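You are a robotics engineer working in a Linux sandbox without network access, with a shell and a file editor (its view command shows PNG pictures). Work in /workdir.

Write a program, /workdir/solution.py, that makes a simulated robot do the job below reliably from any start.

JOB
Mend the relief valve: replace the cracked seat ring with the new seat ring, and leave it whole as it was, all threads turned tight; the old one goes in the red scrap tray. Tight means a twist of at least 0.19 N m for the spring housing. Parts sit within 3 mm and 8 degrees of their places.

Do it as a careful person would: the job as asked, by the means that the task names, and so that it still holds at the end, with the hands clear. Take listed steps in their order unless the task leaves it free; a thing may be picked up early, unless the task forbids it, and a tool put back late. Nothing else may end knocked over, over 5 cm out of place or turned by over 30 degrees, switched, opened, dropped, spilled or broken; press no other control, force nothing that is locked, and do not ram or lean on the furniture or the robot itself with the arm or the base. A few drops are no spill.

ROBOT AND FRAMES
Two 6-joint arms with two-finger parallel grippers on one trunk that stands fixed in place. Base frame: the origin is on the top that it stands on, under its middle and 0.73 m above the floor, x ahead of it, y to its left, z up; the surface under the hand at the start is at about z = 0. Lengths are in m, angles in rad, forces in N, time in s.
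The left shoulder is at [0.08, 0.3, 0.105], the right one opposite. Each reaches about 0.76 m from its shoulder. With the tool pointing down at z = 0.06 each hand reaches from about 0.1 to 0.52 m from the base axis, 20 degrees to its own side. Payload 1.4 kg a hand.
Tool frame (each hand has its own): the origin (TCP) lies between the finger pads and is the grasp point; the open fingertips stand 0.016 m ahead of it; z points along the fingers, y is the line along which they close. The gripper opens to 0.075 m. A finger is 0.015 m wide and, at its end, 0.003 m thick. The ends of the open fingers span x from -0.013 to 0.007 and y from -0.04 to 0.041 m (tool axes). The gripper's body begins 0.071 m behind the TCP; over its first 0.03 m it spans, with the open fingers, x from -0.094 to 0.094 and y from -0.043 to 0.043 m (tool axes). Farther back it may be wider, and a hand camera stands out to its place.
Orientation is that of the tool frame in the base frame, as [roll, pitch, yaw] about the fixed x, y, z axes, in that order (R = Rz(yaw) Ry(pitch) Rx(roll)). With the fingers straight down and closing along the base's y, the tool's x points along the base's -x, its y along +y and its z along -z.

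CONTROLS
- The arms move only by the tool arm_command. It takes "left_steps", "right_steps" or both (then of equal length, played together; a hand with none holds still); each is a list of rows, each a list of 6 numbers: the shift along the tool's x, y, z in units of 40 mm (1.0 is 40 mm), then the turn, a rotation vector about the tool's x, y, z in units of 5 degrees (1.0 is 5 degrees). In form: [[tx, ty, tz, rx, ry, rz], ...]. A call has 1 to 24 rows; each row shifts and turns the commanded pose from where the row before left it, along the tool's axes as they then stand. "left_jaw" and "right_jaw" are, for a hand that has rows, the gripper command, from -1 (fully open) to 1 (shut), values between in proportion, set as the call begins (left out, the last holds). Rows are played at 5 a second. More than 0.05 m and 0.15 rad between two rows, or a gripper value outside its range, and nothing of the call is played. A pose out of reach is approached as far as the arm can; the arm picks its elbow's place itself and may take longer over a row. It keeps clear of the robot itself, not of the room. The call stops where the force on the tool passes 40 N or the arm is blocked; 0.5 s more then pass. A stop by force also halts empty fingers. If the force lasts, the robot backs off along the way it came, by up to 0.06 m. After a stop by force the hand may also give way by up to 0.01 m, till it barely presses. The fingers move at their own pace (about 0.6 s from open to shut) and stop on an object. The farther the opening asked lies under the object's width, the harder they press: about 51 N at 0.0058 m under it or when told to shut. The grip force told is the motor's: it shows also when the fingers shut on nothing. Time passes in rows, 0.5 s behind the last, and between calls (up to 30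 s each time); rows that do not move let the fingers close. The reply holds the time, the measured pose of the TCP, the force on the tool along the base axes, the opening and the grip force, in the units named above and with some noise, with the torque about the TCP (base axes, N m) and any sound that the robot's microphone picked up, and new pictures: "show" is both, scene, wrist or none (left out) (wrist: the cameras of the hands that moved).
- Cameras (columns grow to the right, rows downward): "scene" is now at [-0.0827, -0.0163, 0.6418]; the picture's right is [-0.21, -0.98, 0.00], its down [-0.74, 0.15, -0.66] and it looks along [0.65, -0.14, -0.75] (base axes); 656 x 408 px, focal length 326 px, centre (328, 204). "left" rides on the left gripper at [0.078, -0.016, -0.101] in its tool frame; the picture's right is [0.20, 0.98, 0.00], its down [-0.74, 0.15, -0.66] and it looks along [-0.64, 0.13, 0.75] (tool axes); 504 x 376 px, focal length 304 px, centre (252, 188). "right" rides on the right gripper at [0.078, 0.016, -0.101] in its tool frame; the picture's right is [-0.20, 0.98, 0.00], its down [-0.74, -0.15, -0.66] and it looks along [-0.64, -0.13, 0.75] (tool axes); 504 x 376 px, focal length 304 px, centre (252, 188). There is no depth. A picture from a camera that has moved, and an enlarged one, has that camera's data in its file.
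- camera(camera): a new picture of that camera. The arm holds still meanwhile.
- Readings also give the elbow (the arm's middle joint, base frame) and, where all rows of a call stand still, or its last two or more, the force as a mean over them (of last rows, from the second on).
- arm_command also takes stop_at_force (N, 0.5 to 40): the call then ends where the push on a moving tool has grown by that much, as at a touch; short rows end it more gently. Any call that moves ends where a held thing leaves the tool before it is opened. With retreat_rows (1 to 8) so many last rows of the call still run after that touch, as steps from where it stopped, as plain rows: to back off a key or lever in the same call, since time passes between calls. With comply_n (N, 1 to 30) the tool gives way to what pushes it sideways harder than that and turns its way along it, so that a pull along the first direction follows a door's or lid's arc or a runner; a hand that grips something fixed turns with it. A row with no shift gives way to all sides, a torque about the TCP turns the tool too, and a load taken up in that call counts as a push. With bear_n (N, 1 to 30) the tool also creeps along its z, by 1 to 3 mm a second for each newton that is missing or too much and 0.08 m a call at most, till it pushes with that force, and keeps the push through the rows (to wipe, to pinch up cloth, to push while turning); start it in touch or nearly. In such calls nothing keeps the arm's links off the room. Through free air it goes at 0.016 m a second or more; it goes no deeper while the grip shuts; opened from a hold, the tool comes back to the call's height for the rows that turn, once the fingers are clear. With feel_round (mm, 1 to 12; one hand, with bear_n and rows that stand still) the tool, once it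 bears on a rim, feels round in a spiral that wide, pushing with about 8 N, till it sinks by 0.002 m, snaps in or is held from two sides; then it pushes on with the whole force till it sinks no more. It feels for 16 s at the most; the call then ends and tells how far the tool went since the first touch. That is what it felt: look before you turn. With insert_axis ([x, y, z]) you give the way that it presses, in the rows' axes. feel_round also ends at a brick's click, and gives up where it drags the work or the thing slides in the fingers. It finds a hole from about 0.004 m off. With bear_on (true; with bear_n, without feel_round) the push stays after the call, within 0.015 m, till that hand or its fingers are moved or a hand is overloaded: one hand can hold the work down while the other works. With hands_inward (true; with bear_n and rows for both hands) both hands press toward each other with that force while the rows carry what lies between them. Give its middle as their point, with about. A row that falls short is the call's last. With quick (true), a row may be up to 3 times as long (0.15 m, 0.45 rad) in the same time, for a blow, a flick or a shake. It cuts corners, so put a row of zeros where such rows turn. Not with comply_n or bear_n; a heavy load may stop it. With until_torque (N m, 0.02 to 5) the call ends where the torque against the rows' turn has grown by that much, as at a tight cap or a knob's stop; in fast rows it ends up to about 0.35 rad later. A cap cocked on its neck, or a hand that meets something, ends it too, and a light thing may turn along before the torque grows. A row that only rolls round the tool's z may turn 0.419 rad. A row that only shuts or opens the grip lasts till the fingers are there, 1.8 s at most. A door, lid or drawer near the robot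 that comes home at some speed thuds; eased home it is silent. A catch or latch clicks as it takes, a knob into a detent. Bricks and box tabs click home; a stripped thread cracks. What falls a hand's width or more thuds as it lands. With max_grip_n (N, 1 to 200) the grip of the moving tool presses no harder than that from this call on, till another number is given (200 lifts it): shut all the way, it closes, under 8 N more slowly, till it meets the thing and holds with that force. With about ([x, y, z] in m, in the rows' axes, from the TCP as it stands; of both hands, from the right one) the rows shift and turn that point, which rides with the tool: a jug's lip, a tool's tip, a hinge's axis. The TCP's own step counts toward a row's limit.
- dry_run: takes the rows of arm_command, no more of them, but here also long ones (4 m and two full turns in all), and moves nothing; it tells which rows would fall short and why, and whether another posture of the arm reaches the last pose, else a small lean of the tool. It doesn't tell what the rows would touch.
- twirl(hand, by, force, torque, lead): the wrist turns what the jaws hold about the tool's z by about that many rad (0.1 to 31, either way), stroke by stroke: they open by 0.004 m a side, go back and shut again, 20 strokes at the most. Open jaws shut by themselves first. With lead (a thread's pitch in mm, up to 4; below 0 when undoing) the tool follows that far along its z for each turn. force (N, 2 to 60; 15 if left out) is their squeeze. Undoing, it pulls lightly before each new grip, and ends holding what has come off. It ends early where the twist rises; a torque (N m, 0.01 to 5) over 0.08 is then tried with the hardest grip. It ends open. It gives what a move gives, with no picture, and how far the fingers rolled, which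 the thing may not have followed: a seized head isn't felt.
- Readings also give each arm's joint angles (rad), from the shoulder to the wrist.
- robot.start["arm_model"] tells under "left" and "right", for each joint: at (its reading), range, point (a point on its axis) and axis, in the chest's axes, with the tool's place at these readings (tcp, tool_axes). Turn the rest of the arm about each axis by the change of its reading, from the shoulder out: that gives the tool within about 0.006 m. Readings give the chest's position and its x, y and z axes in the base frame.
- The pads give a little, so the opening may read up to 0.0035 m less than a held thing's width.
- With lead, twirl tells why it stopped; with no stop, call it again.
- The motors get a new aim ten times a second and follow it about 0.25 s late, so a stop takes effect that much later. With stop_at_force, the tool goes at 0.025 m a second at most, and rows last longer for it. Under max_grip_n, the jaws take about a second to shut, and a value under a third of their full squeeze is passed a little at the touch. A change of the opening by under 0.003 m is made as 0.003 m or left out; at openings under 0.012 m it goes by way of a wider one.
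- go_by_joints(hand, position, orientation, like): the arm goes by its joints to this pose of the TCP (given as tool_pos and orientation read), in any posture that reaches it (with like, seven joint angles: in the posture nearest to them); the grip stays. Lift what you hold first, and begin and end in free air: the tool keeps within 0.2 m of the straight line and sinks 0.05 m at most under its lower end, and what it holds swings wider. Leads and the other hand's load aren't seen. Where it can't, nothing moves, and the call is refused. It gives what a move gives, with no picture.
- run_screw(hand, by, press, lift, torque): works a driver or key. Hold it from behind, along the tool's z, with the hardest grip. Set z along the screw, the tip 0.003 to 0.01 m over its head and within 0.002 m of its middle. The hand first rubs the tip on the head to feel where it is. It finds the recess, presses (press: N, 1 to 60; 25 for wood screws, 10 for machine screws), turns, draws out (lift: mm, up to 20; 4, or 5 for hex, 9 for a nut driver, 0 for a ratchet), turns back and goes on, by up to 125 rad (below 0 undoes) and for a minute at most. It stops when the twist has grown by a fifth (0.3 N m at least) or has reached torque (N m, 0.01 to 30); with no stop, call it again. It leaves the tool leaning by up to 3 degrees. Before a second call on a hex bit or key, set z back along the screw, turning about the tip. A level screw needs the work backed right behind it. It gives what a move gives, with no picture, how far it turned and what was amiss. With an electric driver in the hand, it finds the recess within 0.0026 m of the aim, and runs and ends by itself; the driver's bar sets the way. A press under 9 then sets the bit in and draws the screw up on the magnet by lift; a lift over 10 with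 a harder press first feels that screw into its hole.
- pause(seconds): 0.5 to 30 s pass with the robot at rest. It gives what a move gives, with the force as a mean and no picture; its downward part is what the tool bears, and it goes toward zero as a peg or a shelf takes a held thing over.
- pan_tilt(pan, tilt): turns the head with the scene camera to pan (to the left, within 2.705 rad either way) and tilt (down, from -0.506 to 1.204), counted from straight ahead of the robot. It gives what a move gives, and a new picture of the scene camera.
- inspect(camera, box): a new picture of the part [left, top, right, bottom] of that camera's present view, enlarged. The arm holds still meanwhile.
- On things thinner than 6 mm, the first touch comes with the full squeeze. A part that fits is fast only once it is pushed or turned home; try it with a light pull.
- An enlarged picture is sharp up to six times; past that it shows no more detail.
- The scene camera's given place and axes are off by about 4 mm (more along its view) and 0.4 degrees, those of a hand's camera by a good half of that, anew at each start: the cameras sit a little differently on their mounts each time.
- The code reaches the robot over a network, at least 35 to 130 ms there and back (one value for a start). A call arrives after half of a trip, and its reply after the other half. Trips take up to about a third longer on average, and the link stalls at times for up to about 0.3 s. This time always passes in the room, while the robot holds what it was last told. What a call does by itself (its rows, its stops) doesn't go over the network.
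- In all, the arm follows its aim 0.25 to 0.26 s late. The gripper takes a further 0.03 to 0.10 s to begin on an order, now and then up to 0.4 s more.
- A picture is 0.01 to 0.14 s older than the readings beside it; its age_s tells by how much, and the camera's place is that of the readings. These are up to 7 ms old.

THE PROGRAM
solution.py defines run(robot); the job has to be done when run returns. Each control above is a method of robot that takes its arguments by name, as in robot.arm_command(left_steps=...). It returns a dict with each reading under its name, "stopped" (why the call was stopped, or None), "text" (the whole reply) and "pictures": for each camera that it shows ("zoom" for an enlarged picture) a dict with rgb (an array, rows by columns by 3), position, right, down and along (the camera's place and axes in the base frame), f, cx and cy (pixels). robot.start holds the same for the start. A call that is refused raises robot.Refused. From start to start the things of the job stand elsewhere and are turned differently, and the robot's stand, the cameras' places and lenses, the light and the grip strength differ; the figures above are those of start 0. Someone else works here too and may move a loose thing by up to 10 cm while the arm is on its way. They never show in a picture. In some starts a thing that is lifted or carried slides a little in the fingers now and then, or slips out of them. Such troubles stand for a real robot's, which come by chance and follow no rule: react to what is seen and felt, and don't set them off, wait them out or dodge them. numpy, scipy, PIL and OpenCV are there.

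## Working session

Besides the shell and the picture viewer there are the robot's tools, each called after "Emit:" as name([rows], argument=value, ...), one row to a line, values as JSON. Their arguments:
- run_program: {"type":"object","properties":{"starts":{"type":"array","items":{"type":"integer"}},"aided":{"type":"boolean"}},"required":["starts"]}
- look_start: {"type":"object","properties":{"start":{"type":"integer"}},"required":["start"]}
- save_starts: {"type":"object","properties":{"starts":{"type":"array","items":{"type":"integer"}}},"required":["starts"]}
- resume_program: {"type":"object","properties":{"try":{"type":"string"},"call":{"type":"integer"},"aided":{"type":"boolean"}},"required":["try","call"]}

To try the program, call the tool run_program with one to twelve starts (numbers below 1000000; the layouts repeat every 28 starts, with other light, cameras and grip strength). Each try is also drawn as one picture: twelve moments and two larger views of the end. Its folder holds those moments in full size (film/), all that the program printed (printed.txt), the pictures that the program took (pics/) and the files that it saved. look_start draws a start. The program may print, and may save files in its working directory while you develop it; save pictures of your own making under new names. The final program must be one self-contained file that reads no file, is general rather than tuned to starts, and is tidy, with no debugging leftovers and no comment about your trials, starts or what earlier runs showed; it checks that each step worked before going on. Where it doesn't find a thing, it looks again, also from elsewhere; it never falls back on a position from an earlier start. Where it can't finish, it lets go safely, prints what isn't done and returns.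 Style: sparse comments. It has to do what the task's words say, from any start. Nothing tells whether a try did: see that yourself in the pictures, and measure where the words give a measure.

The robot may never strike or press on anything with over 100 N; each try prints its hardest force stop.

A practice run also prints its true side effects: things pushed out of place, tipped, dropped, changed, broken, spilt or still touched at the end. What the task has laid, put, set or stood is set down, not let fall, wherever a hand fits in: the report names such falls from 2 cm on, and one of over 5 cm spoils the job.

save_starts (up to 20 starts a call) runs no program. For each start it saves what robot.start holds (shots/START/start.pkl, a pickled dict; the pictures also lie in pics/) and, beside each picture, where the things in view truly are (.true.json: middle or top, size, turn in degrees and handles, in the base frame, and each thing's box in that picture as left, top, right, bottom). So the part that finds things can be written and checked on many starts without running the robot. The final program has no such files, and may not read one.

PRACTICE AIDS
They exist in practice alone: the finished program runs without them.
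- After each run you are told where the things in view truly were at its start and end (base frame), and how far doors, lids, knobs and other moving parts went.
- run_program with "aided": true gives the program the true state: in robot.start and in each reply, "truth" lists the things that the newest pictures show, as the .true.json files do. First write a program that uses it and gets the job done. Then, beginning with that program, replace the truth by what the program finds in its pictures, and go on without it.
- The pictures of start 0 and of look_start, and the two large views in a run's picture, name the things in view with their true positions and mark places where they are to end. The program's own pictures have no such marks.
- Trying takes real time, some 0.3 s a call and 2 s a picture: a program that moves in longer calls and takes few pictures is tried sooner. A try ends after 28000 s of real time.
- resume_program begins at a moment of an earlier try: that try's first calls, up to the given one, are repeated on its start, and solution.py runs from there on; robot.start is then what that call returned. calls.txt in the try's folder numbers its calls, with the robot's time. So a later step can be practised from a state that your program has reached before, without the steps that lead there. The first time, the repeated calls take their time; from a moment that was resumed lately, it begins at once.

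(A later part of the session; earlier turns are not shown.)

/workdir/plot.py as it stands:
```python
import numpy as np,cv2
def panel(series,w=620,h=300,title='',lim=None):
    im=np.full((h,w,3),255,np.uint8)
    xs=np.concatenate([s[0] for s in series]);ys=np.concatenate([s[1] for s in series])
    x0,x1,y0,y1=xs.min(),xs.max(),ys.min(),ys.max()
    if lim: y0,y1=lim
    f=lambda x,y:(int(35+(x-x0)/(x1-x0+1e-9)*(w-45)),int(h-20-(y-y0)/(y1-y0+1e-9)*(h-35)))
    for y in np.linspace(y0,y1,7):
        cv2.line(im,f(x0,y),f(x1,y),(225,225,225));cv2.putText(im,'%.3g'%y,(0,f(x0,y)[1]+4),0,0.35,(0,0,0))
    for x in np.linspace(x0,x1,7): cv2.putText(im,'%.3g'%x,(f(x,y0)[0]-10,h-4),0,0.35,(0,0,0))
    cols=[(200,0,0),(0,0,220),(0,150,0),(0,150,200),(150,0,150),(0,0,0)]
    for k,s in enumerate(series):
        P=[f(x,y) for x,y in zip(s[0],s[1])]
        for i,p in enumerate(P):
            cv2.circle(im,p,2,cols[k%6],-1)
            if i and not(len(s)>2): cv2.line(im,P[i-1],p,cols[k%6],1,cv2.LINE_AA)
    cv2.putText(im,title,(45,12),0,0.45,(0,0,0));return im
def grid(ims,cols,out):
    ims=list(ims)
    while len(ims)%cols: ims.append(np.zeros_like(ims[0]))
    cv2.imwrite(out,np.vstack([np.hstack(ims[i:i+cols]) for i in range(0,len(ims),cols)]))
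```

```bash
cd /workdir; cat vision.py; cat vd.py; cat solution.py
```

```text
from motion import *
from scipy.ndimage import gaussian_filter

ANY, MAT, BRASS, RED, WHITE, DARK, BLUE = range(7)
CUES = np.array([[0, 0, 0], [-1, 1, 0], [0.3, 0.3, -0.7], [0.8, -0.8, 0], [0, 0, 0.6],
                 [-0.2, -0.2, -0.2], [-0.7, 0, 0.7]], np.float32)


def apply(T, points):
    return points @ T[:3, :3].T + T[:3, 3]


class View:
    def __init__(self, picture):
        axes = np.column_stack([picture[k] for k in ("right", "down", "along")])
        self.pose = frame(picture["position"], Rotation.from_matrix(axes).as_matrix())
        self.eye = self.pose[:3, 3]
        self.f, self.centre = picture["f"], np.array([picture["cx"], picture["cy"]]) - 0.5
        self.rgb = np.asarray(picture["rgb"], np.float32)
        self.size = np.array(self.rgb.shape[1::-1])

    def project(self, points):
        local = (points - self.eye) @ self.pose[:3, :3]
        return self.centre + self.f * local[..., :2] / np.maximum(local[..., 2:], 1e-3)

    def hit(self, pixels, z):
        xy = (np.asarray(pixels, float) - self.centre) / self.f
        rays = np.concatenate([xy, np.ones_like(xy[..., :1])], -1) @ self.pose[:3, :3].T
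        return self.eye + rays * (z - self.eye[2]) / np.minimum(rays[..., 2:], -1e-3)

    def shows(self, pixels, margin=2):
        return ((pixels >= margin) & (pixels <= self.size - 1 - margin)).all(-1)


def hidden(points, eye, solids):
    """Which points a stack of coaxial cylinders (radius, low, high) hides from the eye."""
    out = np.zeros(len(points), bool)
    ray = eye - points
    for radius, low, high in solids:
        ends = (np.array([low + 2e-4, high - 2e-4]) - points[:, 2:]) / (ray[:, 2:] + 1e-9)
        first, last = np.clip(ends.min(1), 0, 1), np.clip(ends.max(1), 0, 1)
        nearest = np.clip(-(points[:, :2] * ray[:, :2]).sum(1) / (ray[:, :2] ** 2).sum(1), first, last)
        gap = np.linalg.norm(points[:, :2] + nearest[:, None] * ray[:, :2], axis=1)
        out |= (last > first) & (gap < radius - 2e-4)
    return out


class Shape:
    """A turned part as seen: its edges as points, tangents, inward directions and colour cues."""

    def __init__(self, solids=(), walls=(), rims=(), lines=None):
        self.solids, self.walls, self.rims, self.lines = list(solids), list(walls), list(rims), lines

    def topped(self, other, z):
        return Shape(self.solids + [(r, a + z, b + z) for r, a, b in other.solids],
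                     self.walls + [(r, a + z, b + z, cue) for r, a, b, cue in other.walls],
                     self.rims + [(r, a + z, *rest) for r, a, *rest in other.rims], self.lines)

    def edges(self, eye):
        parts = list(self.lines(eye)) if self.lines else []
        facing, distance = np.arctan2(eye[1], eye[0]), np.hypot(*eye[:2])
        for radius, low, high, cue in self.walls:
            for side in (-1, 1):
                angle = facing + side * np.arccos(min(radius / distance, 1.0))
                out = np.array([np.cos(angle), np.sin(angle), 0])
                heights = np.linspace(low, high, int((high - low) / 0.0015) + 3)[1:-1, None]
                parts.append((radius * out + heights * UP, UP, -out, cue))
        for radius, z, inward, span, cue in self.rims:
            angles = facing + np.radians(np.linspace(*span, int(radius * (span[1] - span[0]) / 0.09) + 2))
            out = np.column_stack([np.cos(angles), np.sin(angles), 0 * angles])
            parts.append((radius * out + z * UP, np.cross(UP, out), inward[0] * out + inward[1] * UP, cue))
        points, tangents, inward = (np.vstack([np.broadcast_to(p[k], p[0].shape) for p in parts]) for k in range(3))
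        cues = np.concatenate([np.full(len(p[0]), p[3]) for p in parts])
        self.tags = np.concatenate([np.full(len(p[0]), i) for i, p in enumerate(parts)])
        seen = ~hidden(points, eye, self.solids)
        self.tags = self.tags[seen]
        return points[seen], tangents[seen], inward[seen], cues[seen]


def plate_outline(eye):
    half, bevel = np.array([0.045, 0.06, 0.006]) - PLATE_BEVEL, PLATE_BEVEL
    for axis in (0, 1):
        for side in (-1, 1):
            out, along = side * np.eye(3)[axis], np.eye(3)[1 - axis]
            near = eye @ out > half[axis] + bevel
            core = half[axis] * out + (0.006 + (-1 if near else 1) * half[2]) * UP
            normal = np.cross(along, eye - core)
            normal *= np.sign(normal @ (out - UP if near else out + UP)) / np.linalg.norm(normal)
            spots = np.linspace(-1, 1, 40)[:, None] * (half[1 - axis] - 0.003)
            yield core + bevel * normal + spots * along, along, normal, MAT


PLATE_BEVEL = 0.002
NEAR, ALL, FAR = (-75, 75), (-178, 178), (95, 265)
IN, OUT, ABOVE, BELOW = (-1, 0), (1, 0), (0, 1), (0, -1)


class Outline:
    """The edges of a shape at a pose, as one view should show them."""

    def __init__(self, view, shape, pose, blockers=()):
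        inverse = np.linalg.inv(pose)
        points, tangents, inward, cues = shape.edges(apply(inverse, view.eye))
        points, tangents, inward = apply(pose, points), tangents @ pose[:3, :3].T, inward @ pose[:3, :3].T
        pixels = view.project(points)
        keep = view.shows(pixels)
        for blocker in blockers:
            keep &= ~blocker(points, view.eye)
        points, tangents, inward, self.cues, self.pixels = (a[keep] for a in (points, tangents, inward, cues, pixels))
        self.tags, self.points = shape.tags[keep], points
        slopes = np.stack([view.project(points + 1e-5 * e) - self.pixels for e in np.eye(3)], -1) / 1e-5
        along = np.einsum("nij,nj->ni", slopes, tangents)
        self.along = along / (np.linalg.norm(along, axis=1, keepdims=True) + 1e-9)
        across = self.along[:, ::-1] * [1, -1]
        self.across = across * np.where(np.einsum("ni,nij,nj->n", across, slopes, inward) < 0, -1, 1)[:, None]
        lever = points - pose[:3, 3]
        self.shift, self.slide = (np.hstack([g, np.cross(lever, g)]) for g in (
            np.einsum("ni,nij->nj", d, slopes) for d in (self.across, self.along)))
        self.view = view

    def response(self, cell, reach, width):
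        """Edge strength on a small grid round each point; the first axis runs across the edge."""
        rgb = cv2.GaussianBlur(self.view.rgb, (0, 0), max(0.6 * cell, 0.7))
        a, b = np.arange(-reach - 1, reach + 2) * cell, np.arange(-width, width + 1) * cell
        at = (self.pixels[:, None, None] + a[:, None, None] * self.across[:, None, None]
              + b[:, None] * self.along[:, None, None]).astype(np.float32)
        flat = at.reshape(len(at), -1, 2)
        patch = cv2.remap(rgb, flat, None, cv2.INTER_LINEAR, borderMode=cv2.BORDER_REPLICATE).reshape(*at.shape[:3], 3)
        step = (patch[:, 2:] - patch[:, :-2]) * (110 / self.view.rgb.mean())
        signed = np.maximum(np.einsum("nabc,nc->nab", step, CUES[self.cues]), 0)
        return np.where((self.cues == ANY)[:, None, None], 0.4 * np.linalg.norm(step, axis=-1), signed)


def search(view, shape, pose, spread, blockers=()):
    """Rough pose, from random trials within the spread (a matrix of twists, one a column)."""
    rng = np.random.default_rng(0)
    for scale in (1.0, 0.35):
        outline = Outline(view, shape, pose, blockers)
        if len(outline.cues) < 12:
            break
        shift, slide = outline.shift @ spread * scale, outline.slide @ spread * scale
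        cell = max(np.median(np.sqrt((shift ** 2 + slide ** 2).sum(1))) * 2.4 / 22, 0.8)
        strength = outline.response(cell, 22, 22)
        strength = strength / (strength + 12) * np.where(outline.cues == ANY, 0.4, 1.0)[:, None, None]
        index = np.arange(len(shift))[:, None]
        trials = rng.normal(size=(spread.shape[1], 4000))
        for blur, jitter in ((1.6, 0.25), (1.2, 0.15), (0.8, 0.08), (0.5, 0.04), (0.5, 0)):
            field = gaussian_filter(strength, (0, blur, 0))
            a, b = (np.clip(np.rint(g @ trials / cell).astype(int) + 22, 0, 44) for g in (shift, slide))
            score = field[index, a, b].mean(0) - 0.003 * (trials ** 2).sum(0)
            best = trials[:, np.argsort(-score)[:40]]
            trials = np.hstack([best, np.repeat(best, 40, 1) + jitter * rng.normal(size=(len(best), 1600))])
        pose = nudged(pose, spread @ best[:, 0] * scale)
    return pose


def refine(views, shape, pose, prior, spread, blockers=()):
    """Pose fitted to the nearest edges, and the share of the outline that lies on one."""
    unspread = np.linalg.pinv(spread)
    for widths in ((2.5, 1.8), (1.5, 1.0), (1.0, 0.8, 0.8)):
        outlines = [o for o in (Outline(v, shape, pose, blockers) for v in views) if len(o.cues)]
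        if sum(len(o.cues) for o in outlines) < 12:
            return pose, 0.0
        strength = np.vstack([o.response(1.0, 8, 1).mean(2) for o in outlines])
        shift = np.vstack([o.shift for o in outlines]) @ spread
        before, peak, after = strength[:, :-2], strength[:, 1:-1], strength[:, 2:]
        spots = np.arange(-7, 8) + np.clip(0.5 * (after - before) / np.maximum(2 * peak - before - after, 1e-6), -0.5, 0.5)
        worth = (peak > before) * (peak >= after) * peak ** 2 / (peak ** 2 + 25)
        strayed = unspread @ twist(prior, pose)
        step = np.zeros(spread.shape[1])
        for width in widths:
            for _ in range(3):
                pull = worth * np.exp(-0.5 * ((spots - (shift @ step)[:, None]) / width) ** 2)
                weight = pull.sum(1) / (pull.sum(1) + 0.15)
                goal = (pull * spots).sum(1) / (pull.sum(1) + 1e-9)
                pulled = shift.T * weight / 2.0 ** 2
                step = np.linalg.solve(pulled @ shift + np.eye(len(step)), pulled @ goal - strayed)
        pose = nudged(pose, spread @ step)
    refine.last = outlines, weight, goal - shift @ step, pull.sum(1)
    return pose, float((pull.sum(1) > 0.2).mean())


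def loose(shift, tilt=0.0, turn=0.0):
    sizes = np.r_[np.broadcast_to(shift, 3), tilt, tilt, turn]
    return np.diag(sizes)[:, sizes > 0]


def fit(views, shape, pose, spread, blockers=()):
    return refine(views, shape, search(views[0], shape, pose, spread, blockers), pose, spread, blockers)


BODY = Shape(solids=[(0.0212, 0.012, 0.049)], walls=[(0.0213, 0.040, 0.049, BRASS)], lines=plate_outline)
HOUSING = Shape(solids=[(0.0212, 0, 0.012), (0.0203, 0.012, 0.067), (0.022, 0.067, 0.087)],
                walls=[(0.0213, 0.001, 0.011, BRASS), (0.0204, 0.018, 0.029, BRASS), (0.0207, 0.032, 0.051, RED),
                       (0.0204, 0.054, 0.061, BRASS), (0.0222, 0.069, 0.086, BRASS)],
                rims=[(0.0207, 0.0306, ABOVE, NEAR, RED), (0.0207, 0.0524, BELOW, NEAR, RED), (0.020, 0.0913, IN, (115, 245), BRASS)])
CLOSED = BODY.topped(HOUSING, 0.05)

FINGER_EDGES = np.array([[[3.5, 0, 12.7], [-6.3, 0, 12.2]], [[-7, 0, 11.8], [-15, 0, 3.5]],
                         [[4.1, 3, 12.5], [4.05, 5.5, -1.2]], [[4.05, 5.5, -1.2], [2.3, 8.5, -10.1]]]) / 1000


def finger_shape(opening):
    def lines(eye):
        for side in (-1, 1):
            for k, (a, b) in enumerate((FINGER_EDGES + [0, opening / 2, 0]) * [1, side, 1]):
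                yield np.linspace(a, b, 14)[1:-1], b - a, np.array([0, side if k < 2 else -side, 0]), DARK
    return Shape(lines=lines)
import json,pickle,glob,time
from vision import *
import vision
from plot import grid
from PIL import Image
np.set_printoptions(precision=2,suppress=True,linewidth=170)
def loadv(f):
    d=json.load(open(f.replace('.png','.json')));d['rgb']=np.array(Image.open(f).convert('RGB'));return View(d)
def draw(v,items,s=2,txt='',crop=None):
    im=cv2.resize(v.rgb.astype(np.uint8)[:,:,::-1],None,fx=s,fy=s,interpolation=cv2.INTER_CUBIC)
    for k,it in enumerate(items):
        o=Outline(v,*it)
        for p in o.pixels: cv2.circle(im,tuple(np.rint(((p+0.5)*s-0.5)*16).astype(int)),12,[(255,0,255),(255,255,0),(0,255,0)][k%3],-1,cv2.LINE_AA,4)
    if crop is not None: im=im[crop[1]*s:crop[3]*s,crop[0]*s:crop[2]*s].copy()
    cv2.putText(im,txt,(3,14),0,.5,(0,255,255));return im
import sys,pickle
sys.path.insert(0,'/workdir')
from motion import *
def run(robot):
    a=Arm(robot,'right')
    V=np.array([0.33,-0.02,0.02])
    T=backed(tool(V,a.bearing(V),0.3),0.19);T=nudged(T,0.05*T[:3,0])
    a.swing(T)
    log=[]
    def shot(tag):
        r=robot.inspect(camera='right',box=[126,0,378,188])
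        log.append((tag,a.aim,a.pose,np.array(a.reply['right_joint angles'])[a.JOINTS],r['pictures']['zoom']))
    print(list(robot.camera(camera='right')),list(robot.inspect(camera='right',box=[126,0,378,188])));shot('0')
    for b in ([140,95,200,140],[300,95,360,140],[110,90,230,180],[280,90,400,180]): robot.inspect(camera='right',box=b)
    q=a.aim_q.copy()
    for d,n in ((2e-3,16),(-2e-3,26),(4e-3,12),(-1e-3,4)):
        for i in range(n):
            q=q+d;a.send([a.forward(q)[0]]);shot('s')
    pickle.dump(log,open('log.pkl','wb'))
```

View /workdir/start0/pics/000_scene.png

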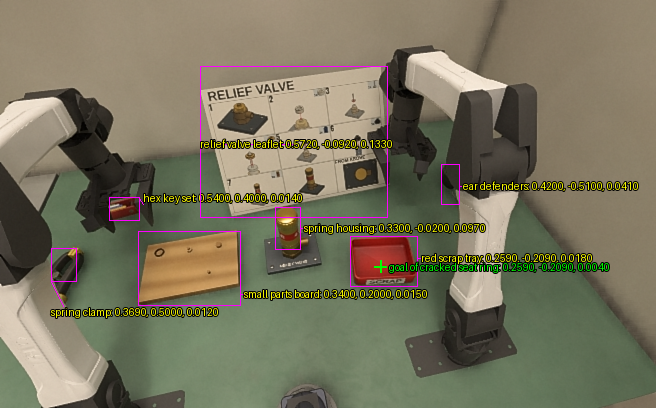

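```bash
cd /workdir; ls runs tmp shots/0 shots/0/pics; cat shots/0/pics/000_scene.true.json | head -80; cat plot.py mont.py
```

```text
runs:
002_start0
003_start1
004_start1
005_start1
006_start1
007_start1
008_start2
008_start3
009_start1
010_start1
011_start1
012_start0
012_start1
012_start2
012_start3
013_start0
013_start2
014_start2
015_start2
016_start5
017_start5

shots/0:
pics
start.pkl

shots/0/pics:
000_left.json
000_left.png
000_left.true.json
000_right.json
000_right.png
000_right.true.json
000_scene.json
000_scene.png
000_scene.true.json

tmp:
a.png
b.png
c.png
fits.pkl
k.py
m.png
m2.png
pl.py
{"time_s": 0.0, "things": [{"name": "spring housing", "centre": [0.33, -0.02, 0.097], "size": [0.045, 0.045, 0.093], "yaw": -90.0, "tilt": 0, "foot_top_z": [0.05, 0.143], "box": [275, 207, 300, 249]}, {"name": "scrap", "top": [0.259, -0.209, 0.004], "size": [0.124, 0.094], "yaw": -99.0}, {"name": "small parts board", "centre": [0.34, 0.2, 0.015], "size": [0.2, 0.14, 0.03], "yaw": -90.0, "tilt": 0, "foot_top_z": [0.0, 0.03], "box": [138, 231, 240, 305]}, {"name": "red scrap tray", "centre": [0.259, -0.209, 0.018], "size": [0.13, 0.1, 0.035], "yaw": -99.0, "tilt": 0, "foot_top_z": [0.0, 0.035], "box": [350, 236, 417, 286]}, {"name": "hex key set", "centre": [0.54, 0.4, 0.014], "size": [0.105, 0.036, 0.028], "yaw": -80.0, "tilt": 0, "foot_top_z": [0.0, 0.028], "box": [109, 197, 139, 220]}, {"name": "spring clamp", "centre": [0.369, 0.5, 0.012], "size": [0.152, 0.043, 0.023], "yaw": -20.0, "tilt": 1, "foot_top_z": [-0.001, 0.026], "handles": [[0.327, 0.492, 0.012]], "box": [51, 248, 76, 281]}, {"name": "ear defenders", "centre": [0.42, -0.51, 0.041], "size": [0.126, 0.191, 0.082], "yaw": -78.0, "tilt": 0, "foot_top_z": [0.0, 0.082], "handles": [[0.508, -0.491, 0.017]], "box":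 [441, 164, 459, 204]}, {"name": "relief valve leaflet", "centre": [0.572, -0.092, 0.133], "size": [0.42, 0.193, 0.265], "yaw": -87.0, "tilt": 0, "foot_top_z": [0.0, 0.265], "box": [200, 66, 387, 217]}]}import numpy as np,cv2
def panel(series,w=620,h=300,title='',lim=None):
    im=np.full((h,w,3),255,np.uint8)
    xs=np.concatenate([s[0] for s in series]);ys=np.concatenate([s[1] for s in series])
    x0,x1,y0,y1=xs.min(),xs.max(),ys.min(),ys.max()
    if lim: y0,y1=lim
    f=lambda x,y:(int(35+(x-x0)/(x1-x0+1e-9)*(w-45)),int(h-20-(y-y0)/(y1-y0+1e-9)*(h-35)))
    for y in np.linspace(y0,y1,7):
        cv2.line(im,f(x0,y),f(x1,y),(225,225,225));cv2.putText(im,'%.3g'%y,(0,f(x0,y)[1]+4),0,0.35,(0,0,0))
    for x in np.linspace(x0,x1,7): cv2.putText(im,'%.3g'%x,(f(x,y0)[0]-10,h-4),0,0.35,(0,0,0))
    cols=[(200,0,0),(0,0,220),(0,150,0),(0,150,200),(150,0,150),(0,0,0)]
    for k,s in enumerate(series):
        P=[f(x,y) for x,y in zip(s[0],s[1])]
        for i,p in enumerate(P):
            cv2.circle(im,p,2,cols[k%6],-1)
            if i and not(len(s)>2): cv2.line(im,P[i-1],p,cols[k%6],1,cv2.LINE_AA)
    cv2.putText(im,title,(45,12),0,0.45,(0,0,0));return im
def grid(ims,cols,out):
    ims=list(ims)
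    while len(ims)%cols: ims.append(np.zeros_like(ims[0]))
    cv2.imwrite(out,np.vstack([np.hstack(ims[i:i+cols]) for i in range(0,len(ims),cols)]))
import sys
from PIL import Image, ImageDraw
def mont(fs,out,cols=2,scale=1.0,label=True):
    ims=[Image.open(f).convert('RGB') for f in fs]
    ims=[i.resize((int(i.width*scale),int(i.height*scale)),Image.LANCZOS) for i in ims]
    w=max(i.width for i in ims);h=max(i.height for i in ims)
    rows=(len(ims)+cols-1)//cols
    M=Image.new('RGB',(w*cols,h*rows))
    for k,i in enumerate(ims):
        if label: ImageDraw.Draw(i).text((3,3),'/'.join(fs[k].split('/')[-3::2]),fill=(255,255,0))
        M.paste(i,((k%cols)*w,(k//cols)*h))
    M.save(out)
if __name__=='__main__':
    mont(sys.argv[4:],sys.argv[1],int(sys.argv[2]),float(sys.argv[3]))
```

```bash
cd /workdir; for r in runs/*; do echo $r $(ls $r/pics | grep -c png) $(wc -l < $r/calls.txt); done; ls runs/011_start1/pics | head -50; cat runs/011_start1/calls.txt | tail -30 | cut -c1-200
```

```text
runs/002_start0 13 10
runs/003_start1 13 58
runs/004_start1 11 18
runs/005_start1 10 69
runs/006_start1 9 119
runs/007_start1 22 143
runs/008_start2 3 122
runs/008_start3 3 122
runs/009_start1 16 178
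runs/010_start1 15 201
runs/011_start1 14 223
runs/012_start0 41 124
runs/012_start1 11 36
runs/012_start2 41 124
runs/012_start3 11 36
runs/013_start0 3 88
runs/013_start2 3 88
runs/014_start2 3 116
runs/015_start2 3 57
runs/016_start5 4 2
runs/017_start5 68 124
236_right.json
236_right.png
236_scene.json
236_scene.png
238_right.json
238_right.png
239_zoom.json
239_zoom.png
245_left.json
245_left.png
246_zoom.json
246_zoom.png
251_left.json
251_left.png
252_zoom.json
252_zoom.png
255_zoom.json
255_zoom.png
262_left.json
262_left.png
263_zoom.json
263_zoom.png
264_zoom.json
264_zoom.png
266_left.json
266_left.png
267_zoom.json
267_zoom.png
194 283.9 s arm_command
195 286.0 s arm_command
196 286.1 s inspect
197 287.8 s arm_command
198 288.8 s arm_command
199 289.5 s arm_command
200 290.3 s arm_command
201 291.1 s arm_command
202 291.1 s camera
203 291.1 s inspect
204 291.9 s arm_command
205 292.8 s arm_command
206 293.5 s arm_command
207 294.2 s arm_command
208 294.3 s camera
209 294.3 s inspect
210 298.1 s arm_command
211 298.1 s inspect
212 300.1 s arm_command
213 300.8 s arm_command
214 301.6 s arm_command
215 302.3 s arm_command
216 303.1 s arm_command
217 303.8 s arm_command
218 303.9 s camera
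219 303.9 s inspect
220 304.0 s inspect
221 305.8 s arm_command
222 305.9 s camera
223 305.9 s inspect
```

```bash
cd /workdir; python mont.py tmp/m.png 4 0.6 $(for i in 0 1 2 3 4 5 6 7 8 9 10 11 12 13; do echo shots/$i/pics/000_scene.png; done)
```

```text
(no output)
```

View /workdir/tmp/m.png

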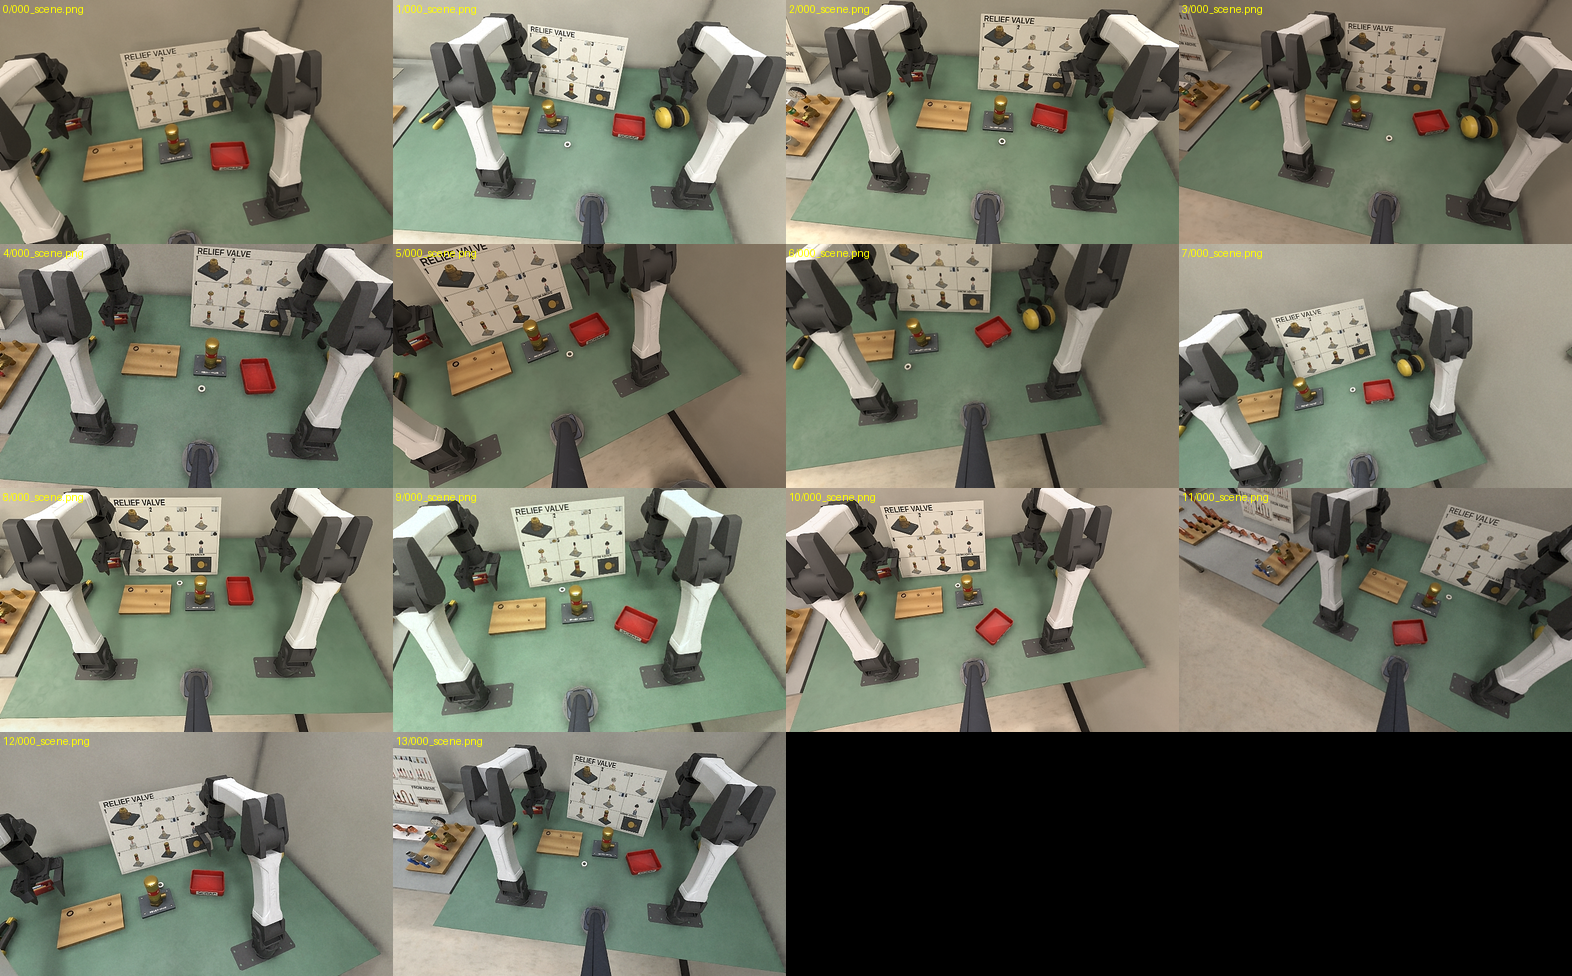

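```bash
cd /workdir; python mont.py tmp/m2.png 4 0.75 $(ls runs/011_start1/pics/*.png | head -12); python mont.py tmp/a.png 4 0.75 $(ls runs/010_start1/pics/*.png | head -15); python mont.py tmp/b.png 4 0.75 $(ls runs/009_start1/pics/*.png | head -16)
```

```text
(no output)
```

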